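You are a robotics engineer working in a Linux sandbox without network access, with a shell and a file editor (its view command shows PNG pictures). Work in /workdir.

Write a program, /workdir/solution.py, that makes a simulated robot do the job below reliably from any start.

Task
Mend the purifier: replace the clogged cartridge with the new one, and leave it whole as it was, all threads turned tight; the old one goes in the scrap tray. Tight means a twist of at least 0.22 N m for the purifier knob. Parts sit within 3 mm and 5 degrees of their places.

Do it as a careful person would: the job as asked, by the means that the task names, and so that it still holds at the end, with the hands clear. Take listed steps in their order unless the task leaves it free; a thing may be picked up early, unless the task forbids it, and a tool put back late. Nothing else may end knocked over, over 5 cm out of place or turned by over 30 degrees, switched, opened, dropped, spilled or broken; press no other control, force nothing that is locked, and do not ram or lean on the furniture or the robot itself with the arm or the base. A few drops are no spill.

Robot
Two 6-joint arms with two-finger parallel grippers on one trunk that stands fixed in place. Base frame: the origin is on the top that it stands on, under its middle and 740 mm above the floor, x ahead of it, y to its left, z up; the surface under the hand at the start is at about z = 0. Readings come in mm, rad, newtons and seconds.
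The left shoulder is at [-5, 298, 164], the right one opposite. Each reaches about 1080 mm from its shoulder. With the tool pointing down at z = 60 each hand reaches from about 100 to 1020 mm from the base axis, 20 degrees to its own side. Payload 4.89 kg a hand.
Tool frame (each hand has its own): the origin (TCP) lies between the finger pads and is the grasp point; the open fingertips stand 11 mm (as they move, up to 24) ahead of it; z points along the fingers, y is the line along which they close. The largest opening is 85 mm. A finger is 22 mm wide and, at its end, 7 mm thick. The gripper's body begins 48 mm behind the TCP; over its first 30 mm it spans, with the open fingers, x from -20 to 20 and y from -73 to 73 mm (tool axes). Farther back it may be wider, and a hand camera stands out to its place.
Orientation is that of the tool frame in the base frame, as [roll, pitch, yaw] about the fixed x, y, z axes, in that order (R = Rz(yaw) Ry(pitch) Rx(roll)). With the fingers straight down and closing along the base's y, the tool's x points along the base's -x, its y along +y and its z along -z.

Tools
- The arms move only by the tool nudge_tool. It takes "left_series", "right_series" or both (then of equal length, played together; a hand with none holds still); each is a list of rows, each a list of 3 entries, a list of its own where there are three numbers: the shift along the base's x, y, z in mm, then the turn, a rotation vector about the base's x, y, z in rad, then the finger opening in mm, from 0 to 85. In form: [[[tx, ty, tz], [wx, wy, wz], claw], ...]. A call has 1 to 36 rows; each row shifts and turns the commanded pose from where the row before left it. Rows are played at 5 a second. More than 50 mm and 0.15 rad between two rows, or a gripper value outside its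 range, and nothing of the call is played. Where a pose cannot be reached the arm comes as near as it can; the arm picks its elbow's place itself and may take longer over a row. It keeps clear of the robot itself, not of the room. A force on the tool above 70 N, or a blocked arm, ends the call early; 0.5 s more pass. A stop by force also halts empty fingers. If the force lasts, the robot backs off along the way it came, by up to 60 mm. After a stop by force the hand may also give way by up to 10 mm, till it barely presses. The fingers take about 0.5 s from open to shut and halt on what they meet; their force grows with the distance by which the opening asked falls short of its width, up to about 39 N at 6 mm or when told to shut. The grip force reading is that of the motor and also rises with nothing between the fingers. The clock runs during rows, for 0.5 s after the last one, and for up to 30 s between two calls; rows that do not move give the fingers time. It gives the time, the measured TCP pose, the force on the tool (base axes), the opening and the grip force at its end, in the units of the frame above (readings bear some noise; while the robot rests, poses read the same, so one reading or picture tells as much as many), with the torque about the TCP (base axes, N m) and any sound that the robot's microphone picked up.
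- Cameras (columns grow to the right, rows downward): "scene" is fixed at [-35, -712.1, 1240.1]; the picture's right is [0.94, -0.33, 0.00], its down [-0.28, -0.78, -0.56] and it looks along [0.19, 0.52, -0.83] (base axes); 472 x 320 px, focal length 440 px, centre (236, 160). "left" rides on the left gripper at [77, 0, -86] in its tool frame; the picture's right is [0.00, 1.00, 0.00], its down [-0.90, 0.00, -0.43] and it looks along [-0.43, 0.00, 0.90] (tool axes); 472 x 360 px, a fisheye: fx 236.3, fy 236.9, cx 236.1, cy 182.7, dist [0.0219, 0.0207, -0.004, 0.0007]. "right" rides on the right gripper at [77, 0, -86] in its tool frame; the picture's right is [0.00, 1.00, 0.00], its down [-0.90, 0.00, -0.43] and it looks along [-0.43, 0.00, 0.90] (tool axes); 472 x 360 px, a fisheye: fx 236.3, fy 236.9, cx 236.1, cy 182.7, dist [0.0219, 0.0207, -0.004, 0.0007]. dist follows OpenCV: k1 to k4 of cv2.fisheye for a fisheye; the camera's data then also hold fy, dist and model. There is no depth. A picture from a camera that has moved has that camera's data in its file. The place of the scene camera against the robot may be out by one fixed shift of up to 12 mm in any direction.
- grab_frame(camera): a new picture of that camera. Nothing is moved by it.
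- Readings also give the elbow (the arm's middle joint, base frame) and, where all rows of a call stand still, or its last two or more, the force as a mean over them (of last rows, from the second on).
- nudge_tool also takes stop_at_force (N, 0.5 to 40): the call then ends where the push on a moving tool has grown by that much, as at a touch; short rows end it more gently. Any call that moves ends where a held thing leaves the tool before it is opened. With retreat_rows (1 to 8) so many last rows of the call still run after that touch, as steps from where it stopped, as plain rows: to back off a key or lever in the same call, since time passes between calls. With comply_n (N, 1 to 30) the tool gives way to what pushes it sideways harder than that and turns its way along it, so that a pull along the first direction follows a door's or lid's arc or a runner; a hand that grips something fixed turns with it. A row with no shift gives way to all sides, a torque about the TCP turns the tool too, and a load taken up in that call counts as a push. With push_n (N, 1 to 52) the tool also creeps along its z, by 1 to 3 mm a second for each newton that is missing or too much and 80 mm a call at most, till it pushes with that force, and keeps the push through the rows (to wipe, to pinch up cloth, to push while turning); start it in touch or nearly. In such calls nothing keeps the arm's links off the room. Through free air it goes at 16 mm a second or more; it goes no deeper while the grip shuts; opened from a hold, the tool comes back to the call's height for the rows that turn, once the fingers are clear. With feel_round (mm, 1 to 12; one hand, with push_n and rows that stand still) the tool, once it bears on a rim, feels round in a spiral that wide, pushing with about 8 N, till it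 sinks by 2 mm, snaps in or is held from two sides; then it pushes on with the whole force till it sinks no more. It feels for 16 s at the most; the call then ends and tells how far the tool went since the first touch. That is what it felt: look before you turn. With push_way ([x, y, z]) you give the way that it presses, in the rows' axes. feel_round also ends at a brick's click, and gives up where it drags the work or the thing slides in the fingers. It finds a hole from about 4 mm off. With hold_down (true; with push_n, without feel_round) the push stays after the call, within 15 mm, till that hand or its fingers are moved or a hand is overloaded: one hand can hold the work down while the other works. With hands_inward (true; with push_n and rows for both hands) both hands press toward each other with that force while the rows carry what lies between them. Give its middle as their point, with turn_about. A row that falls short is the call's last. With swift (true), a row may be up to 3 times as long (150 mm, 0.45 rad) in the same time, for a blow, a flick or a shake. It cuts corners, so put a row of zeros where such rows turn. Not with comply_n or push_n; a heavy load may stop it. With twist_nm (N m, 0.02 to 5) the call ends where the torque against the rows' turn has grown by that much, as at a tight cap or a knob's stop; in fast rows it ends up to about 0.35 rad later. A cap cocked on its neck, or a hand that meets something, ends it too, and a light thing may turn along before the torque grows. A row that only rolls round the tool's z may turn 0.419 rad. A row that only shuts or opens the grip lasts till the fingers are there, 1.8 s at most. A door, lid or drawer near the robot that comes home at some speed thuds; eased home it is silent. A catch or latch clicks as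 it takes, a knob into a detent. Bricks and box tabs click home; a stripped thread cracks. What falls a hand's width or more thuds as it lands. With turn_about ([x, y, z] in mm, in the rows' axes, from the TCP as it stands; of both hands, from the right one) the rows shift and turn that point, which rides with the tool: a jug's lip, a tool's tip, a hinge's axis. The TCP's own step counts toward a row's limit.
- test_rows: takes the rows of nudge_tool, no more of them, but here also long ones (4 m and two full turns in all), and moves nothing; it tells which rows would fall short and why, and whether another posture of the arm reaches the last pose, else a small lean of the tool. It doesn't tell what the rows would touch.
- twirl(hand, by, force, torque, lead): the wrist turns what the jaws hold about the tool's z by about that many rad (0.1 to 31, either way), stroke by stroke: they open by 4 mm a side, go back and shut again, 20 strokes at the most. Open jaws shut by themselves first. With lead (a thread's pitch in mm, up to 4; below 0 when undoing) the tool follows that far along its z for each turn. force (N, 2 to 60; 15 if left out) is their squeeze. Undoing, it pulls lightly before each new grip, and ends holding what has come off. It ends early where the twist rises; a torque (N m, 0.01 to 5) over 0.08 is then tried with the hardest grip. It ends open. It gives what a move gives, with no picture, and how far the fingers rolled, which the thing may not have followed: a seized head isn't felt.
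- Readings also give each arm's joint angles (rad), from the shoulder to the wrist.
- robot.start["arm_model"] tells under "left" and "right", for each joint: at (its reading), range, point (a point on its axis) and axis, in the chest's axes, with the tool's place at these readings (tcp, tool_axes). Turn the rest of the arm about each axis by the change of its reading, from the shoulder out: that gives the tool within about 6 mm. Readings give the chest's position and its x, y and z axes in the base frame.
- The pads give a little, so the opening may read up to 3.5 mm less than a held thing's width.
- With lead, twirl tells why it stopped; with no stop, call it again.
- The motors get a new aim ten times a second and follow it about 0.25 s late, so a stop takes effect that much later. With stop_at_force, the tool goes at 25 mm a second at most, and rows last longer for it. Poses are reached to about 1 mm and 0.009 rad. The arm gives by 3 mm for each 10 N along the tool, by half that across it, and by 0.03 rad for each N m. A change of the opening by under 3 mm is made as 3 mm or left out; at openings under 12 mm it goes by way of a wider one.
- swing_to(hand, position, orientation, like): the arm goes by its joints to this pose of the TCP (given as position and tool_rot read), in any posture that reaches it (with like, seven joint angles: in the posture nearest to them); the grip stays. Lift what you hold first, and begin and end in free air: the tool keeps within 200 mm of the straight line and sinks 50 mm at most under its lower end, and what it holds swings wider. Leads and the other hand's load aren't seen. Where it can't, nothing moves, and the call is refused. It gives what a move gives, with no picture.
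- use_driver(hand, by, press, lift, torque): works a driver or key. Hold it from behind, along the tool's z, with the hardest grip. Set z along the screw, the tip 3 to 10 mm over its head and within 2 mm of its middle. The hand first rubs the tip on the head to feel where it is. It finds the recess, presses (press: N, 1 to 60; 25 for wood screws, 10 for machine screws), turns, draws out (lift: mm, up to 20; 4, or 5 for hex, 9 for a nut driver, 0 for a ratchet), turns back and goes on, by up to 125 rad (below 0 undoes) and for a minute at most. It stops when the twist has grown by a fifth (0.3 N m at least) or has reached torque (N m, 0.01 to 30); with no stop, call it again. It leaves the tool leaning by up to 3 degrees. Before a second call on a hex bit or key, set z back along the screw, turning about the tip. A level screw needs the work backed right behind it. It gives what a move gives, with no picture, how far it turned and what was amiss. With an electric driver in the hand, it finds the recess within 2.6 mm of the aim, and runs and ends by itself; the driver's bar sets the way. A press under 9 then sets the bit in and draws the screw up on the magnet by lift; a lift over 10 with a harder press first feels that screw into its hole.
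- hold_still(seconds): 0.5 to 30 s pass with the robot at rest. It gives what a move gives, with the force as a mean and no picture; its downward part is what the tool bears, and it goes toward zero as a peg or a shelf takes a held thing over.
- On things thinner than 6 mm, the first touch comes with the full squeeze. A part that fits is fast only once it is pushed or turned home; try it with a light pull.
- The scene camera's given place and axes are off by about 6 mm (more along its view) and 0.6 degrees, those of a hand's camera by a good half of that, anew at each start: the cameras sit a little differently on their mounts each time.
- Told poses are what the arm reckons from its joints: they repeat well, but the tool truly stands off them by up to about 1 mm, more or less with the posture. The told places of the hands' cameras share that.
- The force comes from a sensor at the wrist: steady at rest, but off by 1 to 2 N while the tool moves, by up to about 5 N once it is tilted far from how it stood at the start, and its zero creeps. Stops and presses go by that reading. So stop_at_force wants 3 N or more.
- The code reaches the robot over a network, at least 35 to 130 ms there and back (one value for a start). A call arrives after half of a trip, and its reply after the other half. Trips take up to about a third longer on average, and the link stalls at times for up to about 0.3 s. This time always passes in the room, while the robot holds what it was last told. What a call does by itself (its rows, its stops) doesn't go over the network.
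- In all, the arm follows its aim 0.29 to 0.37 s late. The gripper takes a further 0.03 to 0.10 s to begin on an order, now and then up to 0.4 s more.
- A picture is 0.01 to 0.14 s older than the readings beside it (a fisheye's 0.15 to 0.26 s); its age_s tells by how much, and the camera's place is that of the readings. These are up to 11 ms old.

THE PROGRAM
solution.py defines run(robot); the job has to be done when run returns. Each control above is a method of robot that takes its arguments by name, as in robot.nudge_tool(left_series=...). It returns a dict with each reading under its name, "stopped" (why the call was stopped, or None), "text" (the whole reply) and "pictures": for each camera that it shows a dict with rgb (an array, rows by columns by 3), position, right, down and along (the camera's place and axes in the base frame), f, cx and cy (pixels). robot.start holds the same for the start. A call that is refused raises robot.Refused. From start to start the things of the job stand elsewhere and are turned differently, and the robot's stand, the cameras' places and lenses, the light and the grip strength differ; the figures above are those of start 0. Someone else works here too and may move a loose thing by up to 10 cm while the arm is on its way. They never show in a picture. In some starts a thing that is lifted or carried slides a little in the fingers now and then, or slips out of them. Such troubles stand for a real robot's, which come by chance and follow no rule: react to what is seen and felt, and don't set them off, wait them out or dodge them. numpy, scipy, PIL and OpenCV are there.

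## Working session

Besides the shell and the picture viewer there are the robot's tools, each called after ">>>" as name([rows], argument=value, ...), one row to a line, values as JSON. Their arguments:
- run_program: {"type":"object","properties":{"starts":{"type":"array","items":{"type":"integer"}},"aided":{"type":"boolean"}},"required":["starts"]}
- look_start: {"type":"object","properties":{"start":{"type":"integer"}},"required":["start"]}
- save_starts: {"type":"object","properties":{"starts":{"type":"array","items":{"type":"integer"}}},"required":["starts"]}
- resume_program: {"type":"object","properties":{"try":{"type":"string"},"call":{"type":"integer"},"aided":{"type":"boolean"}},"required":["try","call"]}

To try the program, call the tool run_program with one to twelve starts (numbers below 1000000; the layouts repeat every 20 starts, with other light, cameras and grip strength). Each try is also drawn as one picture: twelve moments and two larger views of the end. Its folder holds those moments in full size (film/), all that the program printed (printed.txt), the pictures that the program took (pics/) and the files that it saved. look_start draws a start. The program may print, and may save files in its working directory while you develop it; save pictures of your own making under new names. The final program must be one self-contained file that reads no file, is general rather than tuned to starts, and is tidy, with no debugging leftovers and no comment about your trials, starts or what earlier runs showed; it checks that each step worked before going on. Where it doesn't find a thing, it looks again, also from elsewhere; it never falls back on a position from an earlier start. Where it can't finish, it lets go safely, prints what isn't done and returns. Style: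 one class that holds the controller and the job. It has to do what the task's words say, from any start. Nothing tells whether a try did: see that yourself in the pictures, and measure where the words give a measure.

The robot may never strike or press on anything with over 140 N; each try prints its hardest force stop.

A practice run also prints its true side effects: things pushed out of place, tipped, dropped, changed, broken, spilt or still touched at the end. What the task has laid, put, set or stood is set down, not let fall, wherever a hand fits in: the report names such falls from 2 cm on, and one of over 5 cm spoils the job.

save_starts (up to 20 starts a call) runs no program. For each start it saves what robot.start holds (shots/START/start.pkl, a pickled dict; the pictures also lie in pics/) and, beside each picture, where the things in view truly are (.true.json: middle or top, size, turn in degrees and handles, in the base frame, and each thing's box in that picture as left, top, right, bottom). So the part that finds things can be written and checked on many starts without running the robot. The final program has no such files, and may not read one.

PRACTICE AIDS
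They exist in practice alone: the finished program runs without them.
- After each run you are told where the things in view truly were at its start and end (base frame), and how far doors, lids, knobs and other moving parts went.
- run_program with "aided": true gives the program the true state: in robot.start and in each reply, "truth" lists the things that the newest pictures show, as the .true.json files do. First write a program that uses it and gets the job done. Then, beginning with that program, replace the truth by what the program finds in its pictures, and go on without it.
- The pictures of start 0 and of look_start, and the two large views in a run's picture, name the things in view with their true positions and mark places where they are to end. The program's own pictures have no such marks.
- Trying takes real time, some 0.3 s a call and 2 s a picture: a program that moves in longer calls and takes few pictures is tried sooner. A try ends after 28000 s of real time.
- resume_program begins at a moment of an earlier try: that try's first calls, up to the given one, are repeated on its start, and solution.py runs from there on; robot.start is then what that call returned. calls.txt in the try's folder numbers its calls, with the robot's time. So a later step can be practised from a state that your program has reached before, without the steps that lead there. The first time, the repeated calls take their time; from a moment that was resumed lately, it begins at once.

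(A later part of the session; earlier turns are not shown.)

```bash
cd /workdir; cat dev/src/e_maps.py dev/src/f_handling.py
```

```text
    # ------------------------------------------------------------------ maps of the table

    def top_view(self, views, colour, *heights):
        """Where any of the views, looking down steeply enough, shows a colour on all of these level planes."""
        def shows(view, height):
            pixels = self.project(view, np.dstack([GRID, np.full(GRID.shape[:2], height)]))
            steep = self.apart(GRID, view.origin) < 1.8 * (view.origin[2] - height)
            return steep * self.sample(view.mask[colour] & view.clear, pixels)
        return np.max([np.min([shows(view, height) for height in heights], axis=0) for view in views], axis=0)

    def match(self, picture, boxes, angles):
        """The place and turn at which rectangles (low corner, high corner, weight) best fit a top view."""
        steps = np.arange(-56, 57) * CELL
        offsets = np.stack(np.meshgrid(steps, steps, indexing='ij'), axis=-1)
        best = Record(score=-np.inf)
        for angle in angles:
            axes = self.turn(angle * Z)[:2, :2]
            areas = [(np.all((offsets @ axes > low) & (offsets @ axes < high), axis=-1), weight) for low, high, weight in boxes]
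            scores = cv2.filter2D(picture, -1, sum(weight * area / area.sum() for area, weight in areas))
            if scores.max() > best.score:
                best = Record(score=scores.max(), place=GRID.reshape(-1, 2)[scores.argmax()], axes=axes)
        return best

    def find_tray(self, views):
        red = self.top_view(views, 'red', TRAY.floor, TRAY.rim) - self.top_view(views, 'wood', TRAY.rim / 2)
        tray = self.match(red, [(-TRAY.half, TRAY.half, 1)], np.radians(np.arange(0, 180, 6)))
        self.tray = tray if tray.score > 0.4 else None

    def track_tray(self, view):
        """Find the tray anew where it is not known, or where bare table shows in its place."""
        if not self.tray or self.top_view([view], 'wood', TRAY.rim / 2)[self.in_tray(GRID, 12)].mean() > 0.06:
            self.find_tray([view])

    def find_leaflet(self, views):
        """The leaflet faces the robot: paper behind its foot, bare table in front and at the sides."""
        paper, half = self.top_view(views, 'white', 0) - self.top_view(views, 'wood', 0), LEAFLET.half
        boxes = [((0, -half), (30, half), 1), ((-30, -half), (0, half), -1),
                 ((0, half), (30, half + 45), -0.3), ((0, -half - 45), (30, -half), -0.3)]
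        leaflet = self.match(paper, boxes, np.radians(np.arange(-36, 37, 2)))
        if leaflet.score > 0.9:
            self.leaflet = leaflet

    def find_spout(self, views):
        """The spout rises from the white block that stands out from the purifier's foot."""
        def white(angle):
            points = self.centre + 22 * Z + np.arange(72, 96, 4)[:, None] * self.level(angle)
            return sum(self.sample(view.mask['white'] & view.clear, self.project(view, points)).sum() for view in views)
        self.spout = max(np.radians(np.arange(0, 360, 3)),
                         key=lambda angle: white(angle - 0.06) + white(angle + 0.06) - white(angle - 0.4) - white(angle + 0.4))

    def in_tray(self, place, margin=0):
        return bool(self.tray) and np.all(np.abs((place[..., :2] - self.tray.place) @ self.tray.axes) < TRAY.half - margin, axis=-1)

    def is_open(self, place):
        """Whether a part could be here, rather than in the robot's feet or behind the pictures on the leaflet."""
        if self.leaflet:
            depth, along = (place[:2] - self.leaflet.place) @ self.leaflet.axes
            if depth > 0 and abs(along) < LEAFLET.half + 0.6 * depth:
                return False
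        feet = np.array([MAST[0][:2], *self.bases.values()])
        return self.apart(feet, place).min() > 75 and self.apart(place, self.centre) < 600

    def columns(self, without):
        """What stands on the table, the leaflet apart, as upright columns (x, y, radius, top), without one part.
        If that part is on the rod, the rod and all else on it are left out with it."""
        bare = without in self.poses and self.on_rod(self.poses[without])
        columns = list(MAST)
        for hand, base in self.bases.items():
            columns.append((*base, 80, 230))
            if hand != self.hand:
                angle = SIDES[hand] * (self.state[f'{hand}_joint angles'][0] + np.pi / 2)
                columns.append((*(base + 140 * self.level(-angle)[:2]), 85, 900))
        if self.spout is not None:
            axes = self.turn(self.spout * Z)[:2, :2]
            columns += [(*(self.centre[:2] + axes @ (x, y)), radius, top) for x, y, radius, top in PURIFIER if x or y or not bare]
        if self.tray:
            rim = [corner * TRAY.half for along in np.linspace(-1, 1, 26) for side in (-1, 1)
                   for corner in (np.array([along, side]), np.array([side, along]))]
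            columns += [(*(self.tray.place + self.tray.axes @ point), 3, TRAY.rim) for point in rim]
        for name, pose in self.poses.items():
            part, lean = PARTS[name], np.hypot(*pose.axis[:2])
            if name != without and not (bare and self.on_rod(pose)):
                reach = max(part.height / 2 - 0.7 * part.radius * lean, 0)
                for x, y, z in pose.middle + np.linspace(-reach, reach, 7)[:, None] * pose.axis:
                    columns.append((x, y, part.radius, z + part.radius * lean))
        return columns

    def terrain(self, margin, without=None):
        """The height of what stands on each cell, with a margin round it."""
        heights = np.zeros(GRID.shape[:2], np.float32)
        for x, y, radius, top in sorted(self.columns(without), key=lambda column: column[3]):
            row, column = np.round(16 * ([x, y] - GRID[0, 0]) / CELL).astype(int)
            cv2.circle(heights, (int(column), int(row)), int(16 * (radius + margin) / CELL), float(top + margin), -1, shift=4)
        if self.leaflet:
            depth, along = np.moveaxis((GRID - self.leaflet.place) @ self.leaflet.axes, -1, 0)
            under = (np.abs(along) < LEAFLET.half + margin) & (depth < LEAFLET.depth + margin)
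            heights = np.maximum(heights, under * (depth + 2 * margin) * LEAFLET.height / LEAFLET.depth)
        return heights

    @staticmethod
    def lookup(grid, points):
        cells = np.clip(np.round((points[..., :2] - GRID[0, 0]) / CELL).astype(int), 0, np.array(grid.shape) - 1)
        return grid[cells[..., 0], cells[..., 1]]

    @staticmethod
    def room(free):
        """How far each cell is from the nearest that is not free."""
        return CELL * cv2.distanceTransform(free.astype(np.uint8), cv2.DIST_L2, 5)

    def free_spots(self, name):
        """Patches of bare table, near the purifier, with room round them for the hand; the best come first."""
        terrain = self.terrain(0)
        bare = cv2.morphologyEx(self.table.astype(np.uint8), cv2.MORPH_CLOSE, np.ones((3, 3), np.uint8)) > 0
        margin = self.room(bare & (terrain == 0)) - PARTS[name].radius
        merit = np.minimum(margin, 55) + 0.6 * np.minimum(self.room(terrain < 60), 115) - 0.15 * self.apart(GRID, self.centre)
        out = self.apart(GRID, self.bases[self.hand])
        left = (margin > 10) & (out > 280) & (out < 780) & (GRID[..., 0] > 120)
        while left.any():
            spot = GRID[left][merit[left].argmax()]
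            left &= self.apart(GRID, spot) > 50
            yield spot

    def tray_spots(self):
        return [self.tray.place + self.tray.axes @ shift for shift in ((0, 0), (24, 0), (-24, 0), (0, 18), (0, -18))]

    # ------------------------------------------------------------------ ways over the table

    def hand_points(self, opening, held=None):
        """Points all over the gripper and what it holds, in the tool frame."""
        points = [self.box_points(box, 14) for box in self.hand_boxes(opening)]
        if held:
            part, ring = PARTS[held.name], self.ring(held.axis, 12)
            points += [held.middle + along * part.height * held.axis + out * part.radius * ring
                       for along in np.linspace(-0.5, 0.5, 7) for out in (0.5, 1)]
        return np.vstack(points)

    def headroom(self, terrain, stance, points):
        """How far the hand and the arm could sink from a stance before they meet the terrain."""
        points = np.vstack([stance[:3] + points @ self.orientation(stance).T, *(self.posture(stance)[0][:, None] + BOWL)])
        return np.min(points[:, 2] - self.lookup(terrain, points))

    def has_room(self, terrain, stance, points):
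        """Whether the hand can come straight down into a stance, to within a touch."""
        return (all(self.posture(stance + height * RISE)[1] for height in (0, 100))
                and self.headroom(terrain, stance, points) > -3)

    def route(self, corners, terrain, points):
        """The stances along straight legs, at heights that clear the terrain, and the cost of that way.
        A held part is kept low; the empty hand stays over all that can stand on the table."""
        path = [corners[0]]
        for goal in corners[1:]:
            count = int(max(self.apart(goal, path[-1]) / 20, np.abs(goal - path[-1])[3:].max() / 0.11)) + 1
            path.extend(np.linspace(path[-1], goal, count + 1)[1:])
        path = np.array(path)
        lowest = np.array([stance[2] - self.headroom(terrain, stance, points) + 11 for stance in path])
        lowest[[0, -1]] = np.maximum(lowest, path[:, 2])[[0, -1]]
        if not self.held:
            lowest = np.maximum(lowest, np.maximum(path[:, 2], 140))
        way = np.r_[0, np.cumsum(np.linalg.norm(np.diff(path, axis=0) * [1, 1, 0, 60, 90], axis=1) + 1)]
        heights = np.max(lowest - 2.0 * np.maximum(np.abs(way[:, None] - way) - 12, 0), axis=1)
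        path[:, 2] = np.minimum(heights, 380)
        awkward = sum(not self.posture(stance)[1] for stance in path)
        return path, np.gradient(way) @ (heights + 40) + 60 * np.abs(np.diff(heights)).sum() + 1e5 * awkward

    def travel(self, goal):
        """Go to a stance, round or over whatever is in the way."""
        start, points = self.stance(), self.hand_points(self.reading('grip_width'), self.held)
        terrain, length = np.maximum(self.terrain(16), TRAY.rim - 3), self.apart(start, goal)
        aside = np.r_[np.cross(goal[:3] - start[:3], Z) / max(length, 1), 0, 0]
        ways = [[start, goal]] + [[start, start + along * (goal - start) + off * aside, goal] for along in (0.25, 0.5, 0.75)
                                  for off in (40, -40, 80, -80, 130, -130) if abs(off) < 0.6 * length + 100 * np.ptp([start[3], goal[3]])]
        path = min((self.route(way, terrain, points) for way in ways), key=lambda route: route[1])[0]
        self.follow([*path, goal], 26 if self.held else 45)

    # ------------------------------------------------------------------ planning grips and releases

    def yaws(self):
        """The hand's yaws, beginning with the one that it has at the purifier."""
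        return self.heading(self.centre) + np.array(sorted(range(-12, 13), key=abs)) * np.pi / 12

    @staticmethod
    def over(floor, stance):
        """A stance, raised if need be so that the shut fingers stay over a floor."""
        tips = 25 * np.cos(stance[4]) + 11 * abs(np.sin(stance[4]))
        return stance + max(floor + tips - stance[2], 0) * RISE

    def grips(self, name, pose):
        """The stances in which the fingers close across a part's axis."""
        along = np.arctan2(pose.axis[1], pose.axis[0]) + np.pi * np.arange(-2, 3)
        for pitch, yaw in product(PITCHES, self.yaws() if abs(pose.axis[2]) > 0.99 else along):
            forward = self.orientation([*STILL, yaw, pitch])[:, 2]
            point = pose.middle - (PARTS[name].hold - 10) * (pose.axis @ forward) * pose.axis - 10 * forward
            yield self.over(pose.middle[2] - self.depth(name, pose.axis), np.r_[point, yaw, pitch])

    @staticmethod
    def slant(held):
        """The pitch at which the hand would hold a part upright."""
        return np.arctan2(held.axis[0], -held.axis[2])

    def leans(self, held):
        """The quarter turns from upright in which a part that is held so can be put down, fewest first."""
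        return [lean for lean in (0, 1, -1, 2) if abs(self.wrap(self.slant(held) + lean * np.pi / 2)) < 0.95]

    def changes(self, held):
        """How often a part that is held so has yet to be put down and taken anew, to be held from above."""
        return (abs(self.slant(held)) > 0.15) + abs(self.leans(held)[0])

    def failures(self, stance):
        """How many stances like this one have failed since the last that worked."""
        return sum(np.linalg.norm((stance - failed) * [0.02, 0.02, 0, 1, 2]) < 0.5 for failed in self.shunned)

    def stance_for(self, held, place, yaw, lean=0):
        """The stance that brings the middle of a part that is held so to a place."""
        stance = np.r_[STILL, yaw, self.wrap(self.slant(held) + lean * np.pi / 2)]
        return stance + np.r_[place - self.carried(held, stance).middle, 0, 0]

    def release(self, held, spots):
        """How a part that is held so is best put down on one of these spots: as nearly upright as the
        grip allows and, unless it is scrap, so that a better grip can follow. None where there is no way."""
        name, part = held.name, PARTS[held.name]
        terrain, wider = self.terrain(10, without=name), self.terrain(14, without=name)
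        loaded, empty = self.hand_points(2 * part.radius + 20, held), self.hand_points(min(2 * part.radius + 28, 85))
        for lean, spot, yaw in product(self.leans(held), spots, self.yaws()):
            floor = self.floor(spot)
            place = np.r_[spot, floor + (part.radius if lean % 2 else part.height / 2)]
            stance = self.over(floor, self.stance_for(held, place, yaw, lean))
            pose = Record(middle=place, axis=self.carried(held, stance).axis)
            if self.failures(stance) or not self.has_room(terrain, stance, loaded):
                continue
            better = (grip for grip in self.grips(name, pose) if self.changes(self.grasp(name, pose, grip)) <= abs(lean))
            if (name == OLD or any(self.has_room(wider, grip, empty) for grip in better)) and self.can_reach(stance):
                return Record(stance=stance, pose=pose, points=loaded)
        return None

    def choose_grip(self, name):
        """The stance and the opening with which a part is best taken: with room to spare round the
        fingers, with few changes of grip to follow, and unlike grips that have failed."""
        pose, options, suits_tray = self.poses[name], [], {}
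        for stance in self.grips(name, pose):
            held = self.grasp(name, pose, stance)
            slant = round(self.slant(held), 1)
            if name == OLD and slant not in suits_tray:
                suits_tray[slant] = self.release(held, self.tray_spots()) is not None
            cost = 10 * (not suits_tray[slant]) + abs(stance[4]) if name == OLD else 10 * self.changes(held) + abs(slant)
            options += [(cost + 6 * self.failures(stance) + risk, margin, stance) for margin, risk in ((14, 0), (8, 4), (3, 15), (0, 25))]
        openings = {margin: min(2 * PARTS[name].radius + 9 + 1.3 * margin, 85) for _, margin, _ in options}
        checks = {margin: (self.terrain(margin, without=name), self.hand_points(opening)) for margin, opening in openings.items()}
        for _, margin, stance in sorted(options, key=lambda option: option[0]):
            terrain, points = checks[margin]
            if self.has_room(terrain, stance, points) and self.can_reach(stance):
                return Record(stance=stance, opening=openings[margin], push=None)
        return None

    def choose_shove(self, name):
        """Where the shut fingers best come down behind a part to push it away from its neighbours."""
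        pose, part, options = self.poses[name], PARTS[name], []
        terrain, points, depth = self.terrain(0, without=name), self.hand_points(0), self.depth(name, pose.axis)
        room = np.minimum(self.room(terrain < pose.middle[2] - depth + 10), 70)
        for yaw, side in product(np.arctan2(pose.axis[1], pose.axis[0]) + np.arange(-4, 5) * np.pi / 2, (1, -1)):
            way = side * self.level(yaw + np.pi / 2)
            behind = 11 + (part.height / 2 if abs(pose.axis @ way) > 0.7 else 0.85 * part.radius)
            stance = np.r_[pose.middle - behind * way + (depth - 0.45 * part.radius + 25) * Z, yaw, 0]
            push = np.r_[60 * way, 0, 0]
            if all(self.posture(stance + change)[1] for change in (0, push, 100 * RISE)):
                headroom = min(self.headroom(terrain, stance + share * push, points) for share in (0, 0.3, 0.6, 1))
                ahead = self.lookup(room, pose.middle + np.linspace(20, 50 + behind, 6)[:, None] * way)
                if headroom > -18 and ahead.min() > 0.4 * part.radius:
                    options.append((25 * self.failures(stance) - ahead.mean() - min(headroom, 0), stance, push))
        return next((Record(stance=stance, opening=85, push=push) for _, stance, push
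                     in sorted(options, key=lambda option: option[0]) if self.can_reach(stance)), None)

    # ------------------------------------------------------------------ taking and setting down

    def has_moved(self, name, planned, limit):
        pose = self.poses[name]
        return self.apart(planned.middle, pose.middle) > limit or pose.axis @ planned.axis < 0.99

    def shove(self, name, stance, push):
        self.shunned.append(stance)
        self.grip(0)
        if not self.follow([stance + 15 * RISE], 5, touch=4):
            self.follow([stance], 1.5, touch=3)
        self.follow([self.stance() + RISE + push], 4, touch=10)
        self.follow([self.stance() + 70 * RISE], 20)
        self.poses[name].middle = self.poses[name].middle + push[:3]

    def carry_off_neighbour(self, name):
        """Take away a part that is close to this one; tell whether there was any."""
        for other, pose in self.poses.items():
            near = other != name and self.apart(pose.middle, self.poses[name].middle) < 110 and not self.on_rod(pose)
            if near and self.choose_grip(other):
                self.take(other)
                self.park()
                return True
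        return False

    def approach(self, name):
        """Bring the open hand over a part until a look from there agrees with the planned grip.
        Where the fingers cannot get round the part, room is made first."""
        for _ in range(8):
            planned = self.locate(name)
            plan = self.choose_grip(name)
            if not plan and self.carry_off_neighbour(name):
                continue
            plan = plan or not self.on_rod(planned) and self.choose_shove(name)
            if not plan:
                del self.poses[name]
                raise RuntimeError(f'the hand cannot get at the {name}')
            self.grip(plan.opening)
            self.travel(plan.stance + max(65, 140 - plan.stance[2]) * RISE)
            if name not in self.observe():
                del self.poses[name]
            elif not self.has_moved(name, planned, 6):
                stance = plan.stance + np.r_[self.poses[name].middle - planned.middle, 0, 0]
                if plan.push is None:
                    return stance
                self.shove(name, stance, plan.push)
        raise RuntimeError(f'the {name} is not where it seemed to be')

    def reach_for(self, name):
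        """Put the open fingers round a part."""
        stance, planned = self.approach(name), self.poses[name]
        self.shunned.append(stance)
        if self.follow([stance + 55 * RISE, stance], 5, touch=7):
            if self.stance()[2] > stance[2] + 5:
                raise RuntimeError(f'the fingers met something on the way to the {name}')
            stance[2] = self.stance()[2] + 1
        if self.track(self.look(), name) and self.has_moved(name, planned, 8):
            raise RuntimeError(f'the {name} is no longer between the fingers')
        self.settle(stance + np.r_[(self.poses[name].middle - planned.middle) * [1, 1, 0], 0, 0])

    def take(self, name):
        """Pick a part up, unless it is in the hand; from the purifier, it is unscrewed or drawn off the rod."""
        if self.held:
            if self.held.name == name:
                return
            self.park()
        self.reach_for(name)
        pose = self.poses[name]
        held = self.grasp(name, pose, self.stance())
        if name == KNOB and self.on_rod(pose):
            self.unscrew()
        self.grip(0)
        if abs(self.reading('grip_width') - 2 * PARTS[name].radius + 1) > 4:
            raise RuntimeError(f'the fingers did not close on the {name}')
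        self.held, self.shunned, self.round = held, [], None
        del self.poses[name]
        start = self.stance()
        if self.on_rod(pose):
            self.lift_off_rod()
        else:
            back = 10 * RISE - np.r_[(15 + 45 * abs(start[4])) * self.tool()[1][:, 2], 0, 0]
            self.follow([start + 10 * RISE, start + back], 12)
        self.observe()

    def lift_off_rod(self):
        foot = self.held_pose().middle[2] - PARTS[self.held.name].height / 2
        self.follow([self.stance() + (max(ROD_TOP - foot, 0) + 14) * RISE], 12)

    def let_go(self, pose):
        """Open the fingers and rise; the part, which should have this pose, is then checked by eye."""
        name, self.held, self.shunned = self.held.name, None, []
        self.poses[name] = pose
        self.grip(2 * PARTS[name].radius + 20)
        self.follow([self.stance() + 70 * RISE], 20)
        if name not in self.observe():
            del self.poses[name]
            raise RuntimeError(f'the {name} did not stay where it was put')

    def set_down(self, release):
        """Carry the held part to its spot and lower it until the floor there bears it."""
        name, stance, floor = self.held.name, release.stance, self.floor(release.pose.middle)
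        self.shunned.append(stance)
        self.travel(stance + (TRAY.rim + 8 - floor) * RISE)
        self.observe()
        if self.floor(release.pose.middle) != floor or not self.has_room(self.terrain(3), stance, release.points):
            raise RuntimeError(f'the spot for the {name} is no longer free')
        if not self.follow([stance + 15 * RISE, stance - 15 * RISE], 3, touch=4):
            raise RuntimeError(f'the {name} did not come to rest')
        if self.stance()[2] > stance[2] + 16:
            raise RuntimeError(f'something is in the way of the {name}')
        self.let_go(release.pose)

    def park(self):
        """Put the held part down on a free patch of the table."""
        release = self.release(self.held, list(islice(self.free_spots(self.held.name), 12)))
        if not release:
            raise RuntimeError(f'there is no room for the {self.held.name}')
        self.set_down(release)
```

```bash
cd /workdir; cat dev/src/g_job.py dev/src/y_run.py; cat dev/hook.py dev/x_drop.py dev/build.sh dev/off.py
```

```text
    # ------------------------------------------------------------------ the purifier

    def twirl(self, by, **options):
        self.state = self.robot.twirl(hand=self.hand, by=by, force=35, lead=float(np.sign(by) * LEAD), **options)
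        self.claw = float(self.reading('grip_width'))
        return self.state['stopped'] or ''

    def unscrew(self):
        for _ in range(6):
            if 'come off' in self.twirl(-31):
                return
        raise RuntimeError('the knob does not come off')

    def over_rod(self, swing=0):
        """Carry the held part to just over the rod and line it up; gives the stance that would seat it."""
        name, yaw = self.held.name, self.heading(self.centre) + swing
        hover = self.centre + (ROD_TOP + PARTS[name].height / 2 + 12) * Z
        self.travel(self.stance_for(self.held, hover + 16 * Z, yaw))
        for _ in range(3):
            self.settle(self.stance_for(self.held, hover, yaw))
            self.observe()
            if self.apart(self.stance_for(self.held, hover, yaw), self.stance()) < 0.8:
                break
        return self.stance_for(self.held, self.seated(name).middle, yaw)

    def feel_onto_rod(self, push, reach):
        """Feel round for the hole in the held part, then give way until nothing pushes sideways."""
        self.pause(3, push_n=push, feel_round=reach)
        self.pause(5, push_n=push, comply_n=2)

    def insert(self):
        """Slide the held cartridge or housing down the rod and press it home."""
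        name, home = self.held.name, self.over_rod()
        for _ in range(4):
            self.follow([home + 22 * RISE, home - 8 * RISE] if self.stance()[2] > home[2] + 25 else [home - 8 * RISE], 5, touch=5)
            if self.stance()[2] < home[2] + 5:
                break
            self.feel_onto_rod(10, 5)
            home[:2] = self.stance()[:2]
        else:
            self.lift_off_rod()
            raise RuntimeError(f'the {name} does not go onto its seat')
        self.pause(4, push_n=12)
        self.let_go(self.seated(name))
        self.check_seated(name)

    def check_seated(self, name):
        pose = self.poses[name]
        if not self.on_rod(pose) or abs(pose.middle[2] - PARTS[name].seat) > 5:
            raise RuntimeError(f'the {name} does not sit in its place')

    def start_thread(self):
        """Set the held knob on the rod and turn it until a light pull shows that the thread holds it."""
        if not self.follow([self.over_rod(2.2)], 1, touch=3):
            raise RuntimeError('the knob did not meet the rod')
        self.feel_onto_rod(5, 4)
        self.play([(STILL, -0.25 * Z)] * 16, push_n=5, twist_nm=0.2)
        resting = self.stance()
        if not self.follow([resting + 10 * RISE], 2, touch=8):
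            self.park()
            raise RuntimeError('the knob did not catch its thread')
        self.follow([resting + RISE], 2)
        self.poses[KNOB], self.held = self.seated(KNOB), None

    def tighten(self):
        for _ in range(6):
            if 'twist' in self.twirl(31, torque=TWIST):
                break
        else:
            raise RuntimeError('the knob does not come tight')
        self.follow([self.stance() + 65 * RISE], 20)
        self.observe()
        self.check_seated(KNOB)

    # ------------------------------------------------------------------ the steps of the job

    def survey(self):
        self.fold_away('right')
        views = self.find_purifier()
        self.table |= self.top_view(views, 'wood', 0) > 0.5
        self.find_spout(views[-6:])
        self.find_leaflet(views)
        self.find_tray(views)
        if cartridge := self.detect(views[-6:], NEW):
            self.poses[NEW] = cartridge
        self.locate_tray()
        self.locate(NEW)
        return True

    def locate_tray(self):
        for stance in self.lookouts(self.centre):
            if self.tray:
                return
            self.travel(stance)
            self.observe()
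        raise LookupError('the scrap tray is nowhere to be seen')

    def set_aside(self, name):
        """Bring a part from the purifier onto the table."""
        place = self.centre if self.held else self.locate(name).middle
        if self.apart(place, self.centre) < FOOT.radius + PARTS[name].radius or self.in_tray(place):
            self.take(name)
            self.park()
        return True

    def scrap(self):
        self.locate_tray()
        self.take(OLD)
        release = self.tray and self.release(self.held, self.tray_spots())
        if not release:
            self.park()
            return False
        self.set_down(release)
        return self.in_tray(self.poses[OLD].middle, 15)

    def take_upright(self, name):
        """Take a part, and tell whether it is held from above. If not, it is put down nearer to upright."""
        self.take(name)
        if not self.changes(self.held):
            return True
        self.park()
        return False

    def put_in(self, name):
        if upright := self.take_upright(name):
            self.insert()
        return upright

    def screw_on(self):
        if upright := self.take_upright(KNOB):
            self.start_thread()
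            self.tighten()
        return upright

    def look_over(self):
        """Rise clear of the work, and see that the clogged cartridge is still in the tray."""
        if not self.held:
            self.travel(np.r_[self.centre[:2], 340, self.heading(self.centre) + 1.6, 0])
            self.observe()
            self.locate_tray()
            if self.in_tray(self.locate(OLD).middle):
                return True
        self.scrap()
        return False

    def clear_hand(self):
        """After a setback, rise from whatever the hand was at."""
        if not self.held:
            self.grip(max(self.reading('grip_width'), self.claw, 60))
        self.follow([self.stance() + (15 if self.held else 70 if self.stance()[2] < 280 else 0) * RISE], 15)

    def attempt(self, step, *arguments):
        """Repeat a step until it tells that it is done."""
        troubled = False
        for _ in range(12):
            try:
                if troubled:
                    troubled = False
                    self.clear_hand()
                if step(*arguments):
                    return
            except RuntimeError as setback:
                print(f'Setback: {setback}.')
                troubled = True
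        raise LookupError('twelve tries came to nothing')

    def leave_safely(self):
        """Put down what is in the hand and rise clear, as far as that can be done."""
        for _ in range(3):
            with suppress(RuntimeError, self.robot.Refused):
                if self.held:
                    self.park()
                self.clear_hand()
                return

    def run(self):
        steps = [('find the things', self.survey),
                 ('take the knob off', self.set_aside, KNOB),
                 ('take the housing off', self.set_aside, HOUSING),
                 ('put the clogged cartridge in the tray', self.scrap),
                 ('fit the new cartridge', self.put_in, NEW),
                 ('put the housing back', self.put_in, HOUSING),
                 ('screw the knob tight', self.screw_on),
                 ('look the work over', self.look_over)]
        try:
            while steps:
                self.attempt(*steps[0][1:])
                steps.pop(0)
            print('The purifier is mended.')
        except (LookupError, self.robot.Refused) as reason:
            self.leave_safely()
            print(f'Stopped: {reason}. Not done: {", ".join(step[0] for step in steps)}.')


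def run(robot):
    PurifierJob(robot).run()


# ---------------------------------------------------------------------- development logging
import pickle, time, copy, traceback
np.set_printoptions(precision=1, suppress=True, linewidth=200)
import builtins
DEV = open('dev.txt', 'w')
def print(*a):
    t = ' '.join(str(x) for x in a)
    DEV.write(t + '\n'); DEV.flush()
    if not t.startswith((' ', '==', 'survey', 'tray', 'leaflet')): builtins.print(t[:200])
NAMES = {'purifier knob': KNOB, 'purifier housing': HOUSING, 'clogged cartridge': OLD, 'new cartridge': NEW}


class Spy:
    def __init__(s, robot):
        s.r = robot; s.start = robot.start; s.Refused = robot.Refused; s.n = 0; s.truth = None; s.job = None; s.hook = None

    def __getattr__(s, name):
        f = getattr(s.r, name)

        def g(**k):
            if s.hook: k = s.hook(name, k) or k
            rep = f(**k); s.n += 1
            if name == 'grab_frame':
                s.truth = rep.get('truth'); s.pic = rep['pictures'][k['camera']]
            elif name != 'test_rows':
                h = s.job.hand
                opts = {a: b for a, b in k.items() if 'series' not in a and a != 'hand'}
                if opts or rep['stopped']:
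                    print('   #%d t%.0f' % (s.n, rep['time']), name, opts, np.array(rep[h + '_position']), 'F', rep[h + '_contact_force'], 'T', rep[h + '_ft_torque'][2], 'w', rep[h + '_grip_width'], rep.get('fingers rolled', ''), '|', (rep['stopped'] or '').split(';')[0].replace('the force on the tool changed by as much as was asked','touch'))
                for line in rep['text'].split('\n'):
                    if 'sound' in line or 'heard' in line or 'short' in line: print('   #%d' % s.n, line)
            return rep
        return g


def true_pose(truth, name):
    for t in truth or []:
        if NAMES.get(t['name']) == name: return t


class DevJob(PurifierJob):
    def __init__(s, robot):
        spy = Spy(robot); spy.job = s; s.log = []
        super().__init__(spy)

    def look(s):
        v = super().look()
        s.log.append(dict(n=s.robot.n, pic=s.robot.pic, truth=s.robot.truth, state={k: x for k, x in s.state.items() if k not in ('pictures', 'text', 'arm_model', 'truth')},
                          job=copy.deepcopy({k: getattr(s, k) for k in ('hand', 'bases', 'mount', 'centre', 'spout', 'tray', 'leaflet', 'held', 'poses')})))
        s.view = v
        return v

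    def report(s, view, name, pose, tag):
        t = true_pose(s.robot.truth, name)
        a = s.agreement(view, name, pose)
        txt = '%s %s %s ax %s agr %.2f/%.2f fill %.2f' % (tag, name, pose.middle, np.round(pose.axis * 100).astype(int), a[0], a[1], s.filled(view, name, pose))
        if t: txt += ' | err %s tilt %s' % (pose.middle - t['centre'], t['tilt'])
        if t and tag.startswith('HELD'): txt += ' true in hand %s' % ((t['centre'] - s.tool()[0]) @ s.tool()[1])
        if PARTS[name].holed and not s.on_rod(pose) and not tag.startswith('HELD'):
            c = s.hole_contrast(view, name, pose)
            if c is not None: txt += ' hole %.2f' % c
        print('     ' + txt)

    def observe(s):
        before = dict(s.poses); tray = s.tray
        seen = super().observe(); view = s.view
        print('   #%d look %d t%.0f at' % (s.robot.n, len(s.log) - 1, s.state['time']), s.stance(), 'w', s.reading('grip_width'))
        if s.tray is not tray: print('     TRAY', s.tray and (s.tray.place, round(float(s.tray.score), 2)), [t.get('top', t.get('centre')) for t in s.robot.truth or [] if 'tray' in t['name']])
        if s.held:
            s.report(view, s.held.name, s.held_pose(), 'HELD %s' % s.held.middle)
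        for n in PARTS:
            t = true_pose(s.robot.truth, n)
            if n in seen:
                p = s.poses[n]
                moved = n not in before or np.linalg.norm(before[n].middle - p.middle) > 5 or before[n].axis @ p.axis < 0.95
                if moved or s.apart(p.middle, s.stance()) < 40 or (t and np.linalg.norm(p.middle - t['centre']) > 5): s.report(view, n, p, 'NEWPOSE' if moved else 'seen')
            elif t and not (s.held and s.held.name == n) and (n not in s.poses or np.linalg.norm(s.poses[n].middle - t['centre']) > 8):
                print('     MISSED', n, t['centre'], t['tilt'])
        return seen

    def survey(s):
        super().survey()
        print('survey: centre', s.centre, 'mount', s.mount * [1, 1, 1, 1e3, 1e3, 1e3], 'spout', np.degrees(s.spout), 'new', s.poses[NEW].middle)
        for n in ('tray', 'leaflet'):
            r = getattr(s, n)
            print(n, r and (r.place, round(float(r.score), 2), round(float(np.degrees(np.arctan2(r.axes[1, 0], r.axes[0, 0]))))))
        return True

    def choose_grip(s, name):
        n = s.robot.n; t = time.process_time()
        r = super().choose_grip(name)
        print('   grip', name, r and (np.round(r.stance[:3]).tolist(), np.round(r.stance[3:], 2).tolist(), r.opening), 'tests', s.robot.n - n, 'cpu %.1f' % (time.process_time() - t))
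        return r

    def shove(s, name, stance, push):
        print('SHOVE', name, stance, push[:2])
        return super().shove(name, stance, push)

    def set_down(s, release):
        print('   release', s.held.name, np.round(release.stance[:3]), np.round(release.stance[3:], 2).tolist(), 'axis', release.pose.axis)
        return super().set_down(release)

    def follow(s, *a, **k):
        try:
            return super().follow(*a, **k)
        except RuntimeError as e:
            if 'did not get' in str(e): print('   TEXT', s.state['text'].replace('\n', ' | ')[:900], 'goal', a[0][-1])
            raise

    def attempt(s, step, *a):
        print('== STEP', step.__name__, *a, 't', s.state['time'])
        return super().attempt(step, *a)


SETUP = None


def run(robot):
    job = DevJob(robot)
    t = time.process_time()
    if SETUP: SETUP(job)
    try:
        job.run()
    finally:
        print('cpu', round(time.process_time() - t, 1), 'time', job.state['time'], 'calls', job.robot.n)
        pickle.dump(job.log, open('log.pkl', 'wb'))


def SETUP(job):
    """drop each part once at a random row of a carry"""
    seed = int(abs(job.robot.start['pictures']['left']['position'][0]) * 1000 + abs(job.robot.start['pictures']['scene']['position'][1]) * 10) + SEED
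    rng = np.random.default_rng(seed)
    left = {n: rng.integers(1, 45) for n in PARTS if rng.random() < RATE}
    print('   planned drops', left)

    def hook(name, k):
        if name != 'nudge_tool' or not job.held or job.held.name not in left or len(k) > 1: return
        rows = k['left_series']
        for i, r in enumerate(rows[:30]):
            if np.linalg.norm(r[0]) > 3:
                left[job.held.name] -= 1
                if left[job.held.name] <= 0:
                    del left[job.held.name]
                    w = min(job.reading('grip_width') + 10, 85)
                    print('FORCED DROP', job.held.name, 'at', job.tool()[0] + np.sum([r[0] for r in rows[:i + 1]], axis=0))
                    z = [[0, 0, 0], [0, 0, 0]]
                    return {'left_series': rows[:i] + [r[:2] + [w] for r in rows[i:i + 2]] + [z + [w], z + [w], z + [0.0], z + [0.0]]}
    job.robot.hook = hook


SEED, RATE = 0, 0.8
#!/bin/bash
# usage: build.sh [dev [extra.py]]
cd /workdir
cat dev/src/[a-y]_*.py > solution.py
if [ "$1" = dev ]; then cat dev/hook.py >> solution.py; [ -n "$2" ] && cat "$2" >> solution.py; fi
python3 -m py_compile solution.py && rm -rf __pycache__ && wc -l solution.py
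import sys,pickle,glob,copy,numpy as np,cv2
from PIL import Image
np.set_printoptions(precision=2,suppress=True,linewidth=200)
src=''.join(open(f).read() for f in sorted(glob.glob('/workdir/dev/src/[a-y]_*.py')))
exec(compile(src,'src','exec'))
NAMES = {'purifier knob': KNOB, 'purifier housing': HOUSING, 'clogged cartridge': OLD, 'new cartridge': NEW}
ST0=pickle.load(open('/workdir/shots/0/start.pkl','rb'))
def load(run):
    r,_,st=str(run).partition('.')
    return pickle.load(open(glob.glob(f'/workdir/runs/{int(r):03d}_start{st or "*"}/log.pkl')[0],'rb'))
def runs(*rs): return [f'{r}.'+d.split('start')[1].split('/')[0] for r in rs for d in sorted(glob.glob(f'/workdir/runs/{r:03d}_*/log.pkl'))]
def job(e):
    j=PurifierJob(Record(start=ST0)); j.state=e['state']
    for k,v in copy.deepcopy(e['job']).items(): setattr(j,k,v)
    return j, j.make_view(e['pic'])
def truth(e): return {NAMES.get(t['name'],t['name']):t for t in e['truth'] or []}
def draw(j,v,items,s=2,crop=None,text=None):
    im=np.clip(v.rgb,0,255).astype(np.uint8); im=cv2.resize(im,None,fx=s,fy=s,interpolation=cv2.INTER_CUBIC)
    for n,p in items:
        o=j.outline(v,n,p)
        for u in o.pixels[::1 if s>1 else 3]: cv2.circle(im,tuple(int(c) for c in np.round((u+.5)*s-.5)),1 if s>1 else 0,(255,0,255),-1)
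    if crop: im=im[int(crop[1]*s):int(crop[3]*s),int(crop[0]*s):int(crop[2]*s)].copy()
    if text: cv2.putText(im,text,(4,16),0,0.55,(0,255,255),2)
    return im
def sheet(ims,cols,out='/tmp/m.png'):
    H=max(i.shape[0] for i in ims);W=max(i.shape[1] for i in ims)
    M=np.zeros((H*((len(ims)+cols-1)//cols),W*cols,3),np.uint8)
    for k,i in enumerate(ims): M[k//cols*H:k//cols*H+i.shape[0],k%cols*W:k%cols*W+i.shape[1]]=i
    Image.fromarray(M).save(out)
def show(run,idx,cols=4,s=1,crop=None):
    L=load(run); ims=[]
    for i in idx:
        if i>=len(L): break
        j,v=job(L[i]); items=list(j.poses.items())+([(j.held.name,j.held_pose())] if j.held else [])
        ims.append(draw(j,v,items,s,crop,f'{run}:{i}'))
    sheet(ims,cols)
def diag(run,i,n,s=4,half=70,pose=None):
    e=load(run)[i]; j,v=job(e); t=truth(e).get(n)
    p=pose or (j.held_pose() if j.held and j.held.name==n else j.refine([v],n,Record(middle=np.array(t['centre'],float),axis=Z)))
    o=j.outline(v,n,p); off,f=j.edges(v,n,o,3)
    c=j.project(v,p.middle); x0,y0=[int(np.clip(a-half,0,m-2*half)) for a,m in zip(c,(472,360))]
    im=cv2.resize(np.clip(v.rgb,0,255).astype(np.uint8),None,fx=s,fy=s,interpolation=cv2.INTER_CUBIC)
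    m=cv2.resize(v.mask[PARTS[n].colour].astype(np.uint8),None,fx=s,fy=s,interpolation=cv2.INTER_NEAREST)
    cv2.drawContours(im,cv2.findContours(m,cv2.RETR_LIST,cv2.CHAIN_APPROX_NONE)[0],-1,(255,255,0),1)
    for u,a,b in zip(o.pixels,off,f): cv2.circle(im,tuple(int(c) for c in np.round((u+.5)*s-.5)),2,(0,255,0) if b and abs(a)<1.5 else (255,0,0),-1)
    im=im[y0*s:(y0+2*half)*s,x0*s:(x0+2*half)*s].copy()
    a=j.agreement(v,n,p); cv2.putText(im,f'{run}:{i} a{a[0]:.2f} s{a[1]:.2f} f{j.filled(v,n,p):.2f}',(4,16),0,0.55,(0,255,255),2)
    return im
if __name__=='__main__':
    show(sys.argv[1],eval(sys.argv[2]),*[eval(a) for a in sys.argv[3:]])
```

```bash
cd /workdir; cut -c1-700 runs/021_start24/dev.txt | head -40; ls runs/021_start24; cat runs/021_start24/calls.txt | head -40
```

```text
   planned drops {'knob': np.int64(5), 'housing': np.int64(32), 'clogged cartridge': np.int64(6), 'new cartridge': np.int64(9)}
== STEP survey t 0.0
   #21 t47 nudge_tool {} [227.2 162.1 341.7] F [-0.7, -0.5, -0.2] T -0.01 w 85.3  | stopped in row 6 (left hand): the arm was blocked
   TEXT time: 47.2 | left_position: [227.2, 162.1, 341.7] | left_tool_rot: [3.133, 0.005, -2.735] | left_contact_force: [-0.7, -0.5, -0.2] | left_ft_torque: [0.07, -0.08, -0.01] | left_grip_width: 85.3 | left_gripper_force: 0.0 | left_joint angles: [0.553, -0.517, 0.0, 1.958, 1.438, 1.581, 0.96] | left_elbow: [-123.1, 524.0, 533.1] | right_position: [102.9, -183.2, 699.1] | right_tool_rot: [-3.14, 0.0, -2.344] | right_contact_force: [0.4, 0.3, 0.3] | right_ft_torque: [-0.05, 0.03, -0.01] | right_grip_width: 85.3 | right_gripper_force: 0.1 | right_joint angles: [0.805, -0.145, 0.0, 0.572, 0.426, 1.573, 0.007] | right_elbow: [11.8, -458.9, 585.0] | left joints allow a turn about the tool's z o
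Setback: the arm did not get where it was sent (stopped in row 6 (left hand): the arm was blocked; the commanded pose is now the measured one).
   #44 t94 nudge_tool {} [226.9 159.1 340.9] F [-0.3, 0.2, -0.3] T 0.01 w 85.3  | stopped in row 6 (left hand): the arm was blocked
   TEXT time: 93.5 | left_position: [226.9, 159.1, 340.9] | left_tool_rot: [3.133, 0.002, -2.74] | left_contact_force: [-0.3, 0.2, -0.3] | left_ft_torque: [-0.03, -0.04, 0.01] | left_grip_width: 85.3 | left_gripper_force: 0.0 | left_joint angles: [0.56, -0.51, 0.0, 1.957, 1.44, 1.578, 0.962] | left_elbow: [-120.0, 524.1, 535.0] | right_position: [103.3, -182.7, 699.5] | right_tool_rot: [-3.14, -0.002, -2.344] | right_contact_force: [0.2, 0.1, -0.3] | right_ft_torque: [-0.03, 0.04, 0.02] | right_grip_width: 85.3 | right_gripper_force: 0.1 | right_joint angles: [0.805, -0.143, 0.0, 0.571, 0.426, 1.573, 0.007] | right_elbow: [12.9, -458.8, 585.0] | left joints allow a turn about the tool's z of
Setback: the arm did not get where it was sent (stopped in row 6 (left hand): the arm was blocked; the commanded pose is now the measured one).
   #67 t140 nudge_tool {} [229.1 155.4 342.3] F [-0.8, -0.7, -0.3] T 0.0 w 85.3  | stopped in row 6 (left hand): the arm was blocked (forearm on something outside)
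   TEXT time: 140.5 | left_position: [229.1, 155.4, 342.3] | left_tool_rot: [3.133, 0.011, -2.723] | left_contact_force: [-0.8, -0.7, -0.3] | left_ft_torque: [0.09, -0.12, 0.0] | left_grip_width: 85.3 | left_gripper_force: 0.1 | left_joint angles: [0.572, -0.499, 0.0, 1.95, 1.449, 1.583, 0.991] | left_elbow: [-115.1, 524.1, 536.9] | right_position: [103.1, -183.2, 699.9] | right_tool_rot: [-3.14, 0.0, -2.344] | right_contact_force: [0.4, 0.1, 0.0] | right_ft_torque: [-0.01, 0.05, 0.02] | right_grip_width: 85.3 | right_gripper_force: 0.1 | right_joint angles: [0.803, -0.141, 0.0, 0.565, 0.422, 1.573, 0.005] | right_elbow: [13.2, -458.1, 585.1] | left joints allow a turn about the tool's z of:
Setback: the arm did not get where it was sent (stopped in row 6 (left hand): the arm was blocked (forearm on something outside); the commanded pose is now the measured one).
   #90 t187 nudge_tool {} [226.8 161.4 340.9] F [-0.7, 0.3, -0.5] T -0.01 w 85.3  | stopped in row 6 (left hand): the arm was blocked (forearm on something outside)
   TEXT time: 186.6 | left_position: [226.8, 161.4, 340.9] | left_tool_rot: [3.126, 0.005, -2.737] | left_contact_force: [-0.7, 0.3, -0.5] | left_ft_torque: [-0.02, -0.1, -0.01] | left_grip_width: 85.3 | left_gripper_force: 0.1 | left_joint angles: [0.559, -0.511, 0.0, 1.957, 1.435, 1.583, 0.963] | left_elbow: [-120.1, 524.0, 535.1] | right_position: [102.4, -183.2, 699.9] | right_tool_rot: [-3.14, 0.0, -2.344] | right_contact_force: [-0.1, 0.3, 0.0] | right_ft_torque: [-0.02, 0.0, 0.05] | right_grip_width: 85.3 | right_gripper_force: 0.0 | right_joint angles: [0.806, -0.143, 0.0, 0.567, 0.422, 1.573, 0.009] | right_elbow: [13.2, -459.0, 584.9] | left joints allow a turn about the tool's z o
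Setback: the arm did not get where it was sent (stopped in row 6 (left hand): the arm was blocked (forearm on something outside); the commanded pose is now the measured one).
   #113 t233 nudge_tool {} [227.2 152.8 341.1] F [-0.6, -0.5, -0.1] T -0.02 w 85.3  | stopped in row 6 (left hand): the arm was blocked
   TEXT time: 233.1 | left_position: [227.2, 152.8, 341.1] | left_tool_rot: [3.126, 0.002, -2.73] | left_contact_force: [-0.6, -0.5, -0.1] | left_ft_torque: [0.08, -0.09, -0.02] | left_grip_width: 85.3 | left_gripper_force: 0.0 | left_joint angles: [0.581, -0.49, 0.0, 1.946, 1.443, 1.581, 0.991] | left_elbow: [-111.0, 523.9, 538.9] | right_position: [103.0, -182.7, 699.5] | right_tool_rot: [-3.14, 0.0, -2.344] | right_contact_force: [0.1, 0.0, -0.4] | right_ft_torque: [0.01, 0.04, 0.03] | right_grip_width: 85.3 | right_gripper_force: 0.0 | right_joint angles: [0.806, -0.143, 0.0, 0.569, 0.426, 1.574, 0.009] | right_elbow: [13.2, -459.0, 584.9] | left joints allow a turn about the tool's z of
Setback: the arm did not get where it was sent (stopped in row 6 (left hand): the arm was blocked; the commanded pose is now the measured one).
   #136 t279 nudge_tool {} [226.6 164.6 340.7] F [-0.9, -0.8, 0.2] T -0.02 w 85.3  | stopped in row 6 (left hand): the arm was blocked
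   TEXT time: 278.8 | left_position: [226.6, 164.6, 340.7] | left_tool_rot: [3.127, 0.009, -2.735] | left_contact_force: [-0.9, -0.8, 0.2] | left_ft_torque: [0.09, -0.11, -0.02] | left_grip_width: 85.3 | left_gripper_force: 0.1 | left_joint angles: [0.552, -0.52, 0.0, 1.962, 1.435, 1.587, 0.958] | left_elbow: [-123.9, 523.9, 533.0] | right_position: [103.2, -182.7, 699.8] | right_tool_rot: [-3.14, 0.0, -2.344] | right_contact_force: [0.5, 0.2, -0.1] | right_ft_torque: [-0.02, 0.05, 0.01] | right_grip_width: 85.3 | right_gripper_force: 0.1 | right_joint angles: [0.805, -0.141, 0.0, 0.565, 0.424, 1.573, 0.007] | right_elbow: [14.0, -457.9, 585.0] | left joints allow a turn about the tool's z o
Setback: the arm did not get where it was sent (stopped in row 6 (left hand): the arm was blocked; the commanded pose is now the measured one).
   #159 t325 nudge_tool {} [227.2 163.9 341.5] F [-1.0, -0.3, 0.2] T -0.01 w 85.3  | stopped in row 6 (left hand): the arm was blocked
   TEXT time: 325.3 | left_position: [227.2, 163.9, 341.5] | left_tool_rot: [3.129, 0.009, -2.738] | left_contact_force: [-1.0, -0.3, 0.2] | left_ft_torque: [0.05, -0.16, -0.01] | left_grip_width: 85.3 | left_gripper_force: 0.1 | left_joint angles: [0.552, -0.52, 0.0, 1.96, 1.436, 1.585, 0.953] | left_elbow: [-122.9, 524.0, 533.0] | right_position: [103.5, -182.6, 699.5] | right_tool_rot: [-3.138, 0.0, -2.344] | right_contact_force: [0.2, 0.3, -0.3] | right_ft_torque: [-0.02, 0.0, 0.0] | right_grip_width: 85.3 | right_gripper_force: 0.1 | right_joint angles: [0.805, -0.143, 0.0, 0.569, 0.426, 1.574, 0.007] | right_elbow: [12.9, -459.1, 584.9] | left joints allow a turn about the tool's z of:
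Setback: the arm did not get where it was sent (stopped in row 6 (left hand): the arm was blocked; the commanded pose is now the measured one).
   #182 t372 nudge_tool {} [227.1 152.9 340.2] F [-0.9, -0.5, -0.5] T -0.02 w 85.3  | stopped in row 6 (left hand): the arm was blocked
   TEXT time: 371.7 | left_position: [227.1, 152.9, 340.2] | left_tool_rot: [3.126, 0.0, -2.732] | left_contact_force: [-0.9, -0.5, -0.5] | left_ft_torque: [0.06, -0.13, -0.02] | left_grip_width: 85.3 | left_gripper_force: 0.0 | left_joint angles: [0.579, -0.49, 0.0, 1.946, 1.443, 1.58, 0.99] | left_elbow: [-111.0, 524.1, 538.9] | right_position: [103.0, -182.8, 700.0] | right_tool_rot: [-3.14, 0.0, -2.344] | right_contact_force: [0.1, 0.8, 0.2] | right_ft_torque: [-0.1, 0.01, 0.01] | right_grip_width: 85.3 | right_gripper_force: 0.0 | right_joint angles: [0.806, -0.141, 0.0, 0.564, 0.422, 1.573, 0.009] | right_elbow: [14.3, -458.0, 585.0] | left joints allow a turn about the tool's z of: [4
Setback: the arm did not get where it was sent (stopped in row 6 (left hand): the arm was blocked; the commanded pose is now the measured one).
   #205 t418 nudge_tool {} [227.5 157.8 340.1] F [-0.8, -1.3, -0.5] T -0.02 w 85.3  | stopped in row 6 (left hand): the arm was blocked
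   TEXT time: 417.5 | left_position: [227.5, 157.8, 340.1] | left_tool_rot: [3.124, 0.003, -2.742] | left_contact_force: [-0.8, -1.3, -0.5] | left_ft_torque: [0.17, -0.12, -0.02] | left_grip_width: 85.3 | left_gripper_force: 0.0 | left_joint angles: [0.567, -0.501, 0.0, 1.953, 1.44, 1.583, 0.967] | left_elbow: [-116.0, 523.9, 537.1] | right_position: [103.5, -182.0, 699.8] | right_tool_rot: [-3.14, -0.001, -2.344] | right_contact_force: [0.1, 0.5, 0.4] | right_ft_torque: [-0.04, 0.0, 0.01] | right_grip_width: 85.3 | right_gripper_force: 0.1 | right_joint angles: [0.806, -0.14, 0.0, 0.565, 0.424, 1.573, 0.009] | right_elbow: [13.9, -458.0, 584.9] | left joints allow a turn about the tool's z 
Setback: the arm did not get where it was sent (stopped in row 6 (left hand): the arm was blocked; the commanded pose is now the measured one).
   #228 t464 nudge_tool {} [228.2 157.7 341.3] F [-0.9, -1.0, -0.2] T -0.01 w 85.3  | stopped in row 6 (left hand): the arm was blocked
   TEXT time: 463.9 | left_position: [228.2, 157.7, 341.3] | left_tool_rot: [3.126, 0.007, -2.731] | left_contact_force: [-0.9, -1.0, -0.2] | left_ft_torque: [0.14, -0.15, -0.01] | left_grip_width: 85.3 | left_gripper_force: 0.1 | left_joint angles: [0.569, -0.501, 0.0, 1.951, 1.442, 1.585, 0.977] | left_elbow: [-116.1, 524.0, 537.0] | right_position: [103.0, -182.1, 699.3] | right_tool_rot: [-3.14, -0.002, -2.346] | right_contact_force: [0.1, 0.4, 0.7] | right_ft_torque: [-0.05, 0.0, 0.01] | right_grip_width: 85.3 | right_gripper_force: 0.1 | right_joint angles: [0.808, -0.143, 0.0, 0.569, 0.426, 1.573, 0.01] | right_elbow: [12.9, -458.8, 585.1] | left joints allow a turn about the tool's z
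Setback: the arm did not get where it was sent (stopped in row 6 (left hand): the arm was blocked; the commanded pose is now the measured one).
   #251 t510 nudge_tool {} [227.2 156.9 341. ] F [-0.5, -0.9, 0.1] T -0.01 w 85.3  | stopped in row 6 (left hand): the arm was blocked
   TEXT time: 510.4 | left_position: [227.2, 156.9, 341.0] | left_tool_rot: [3.134, 0.003, -2.731] | left_contact_force: [-0.5, -0.9, 0.1] | left_ft_torque: [0.13, -0.1, -0.01] | left_grip_width: 85.3 | left_gripper_force: 0.0 | left_joint angles: [0.565, -0.506, 0.0, 1.955, 1.445, 1.576, 0.976] | left_elbow: [-117.9, 524.0, 536.0] | right_position: [103.0, -183.2, 699.6] | right_tool_rot: [-3.139, 0.0, -2.344] | right_contact_force: [-0.2, 0.3, 0.5] | right_ft_torque: [-0.03, -0.05, 0.04] | right_grip_width: 85.3 | right_gripper_force: 0.1 | right_joint angles: [0.805, -0.143, 0.0, 0.567, 0.422, 1.573, 0.007] | right_elbow: [12.9, -458.8, 585.1] | left joints allow a turn about the tool's z
Setback: the arm did not get where it was sent (stopped in row 6 (left hand): the arm was blocked; the commanded pose is now the measured one).
   #274 t557 nudge_tool {} [225.8 167.4 339.9] F [-0.9, -1.0, -0.1] T -0.01 w 85.3  | stopped in row 6 (left hand): the arm was blocked (forearm on something outside)
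   TEXT time: 556.7 | left_position: [225.8, 167.4, 339.9] | left_tool_rot: [3.136, 0.004, -2.744] | left_contact_force: [-0.9, -1.0, -0.1] | left_ft_torque: [0.13, -0.12, -0.01] | left_grip_width: 85.3 | left_gripper_force: 0.0 | left_joint angles: [0.536, -0.534, 0.0, 1.972, 1.435, 1.578, 0.934] | left_elbow: [-130.1, 524.9, 530.1] | right_position: [103.2, -182.2, 700.1] | right_tool_rot: [-3.14, -0.002, -2.344] | right_contact_force: [-0.3, 0.5, 0.7] | right_ft_torque: [-0.08, -0.06, 0.02] | right_grip_width: 85.3 | right_gripper_force: 0.1 | right_joint angles: [0.806, -0.14, 0.0, 0.562, 0.422, 1.573, 0.009] | right_elbow: [14.0, -457.9, 585.0] | left joints allow a turn about the tool'
Setback: the arm did not get where it was sent (stopped in row 6 (left hand): the arm was blocked (forearm on something outside); the commanded pose is now the measured one).
Stopped: twelve tries came to nothing. Not done: find the things, take the knob off, take the housing off, put the clogged cartridge in the tray, fit the new cartridge, put the housing back, screw the knob tight, look the work over.
cpu 14.5 time 558.8 calls 276
calls.txt
dev.txt
film
film.png
log.pkl
pics
printed.txt
solution.py
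1 6.5 s nudge_tool
2 11.2 s nudge_tool
3 12.1 s nudge_tool
4 12.1 s grab_frame
5 15.5 s nudge_tool
6 16.4 s nudge_tool
7 16.4 s grab_frame
8 20.8 s nudge_tool
9 21.7 s nudge_tool
10 21.7 s grab_frame
11 28.0 s nudge_tool
12 28.8 s nudge_tool
13 28.9 s grab_frame
14 34.7 s nudge_tool
15 35.6 s nudge_tool
16 35.6 s grab_frame
17 43.7 s nudge_tool
18 44.6 s nudge_tool
19 45.4 s nudge_tool
20 45.5 s grab_frame
21 47.2 s nudge_tool
22 48.4 s nudge_tool
23 49.3 s nudge_tool
24 52.3 s nudge_tool
25 57.7 s nudge_tool
26 58.5 s nudge_tool
27 58.6 s grab_frame
28 62.0 s nudge_tool
29 62.8 s nudge_tool
30 62.9 s grab_frame
31 67.3 s nudge_tool
32 68.1 s nudge_tool
33 68.2 s grab_frame
34 74.5 s nudge_tool
35 75.3 s nudge_tool
36 75.3 s grab_frame
37 81.0 s nudge_tool
38 81.8 s nudge_tool
39 81.9 s grab_frame
40 90.1 s nudge_tool
```

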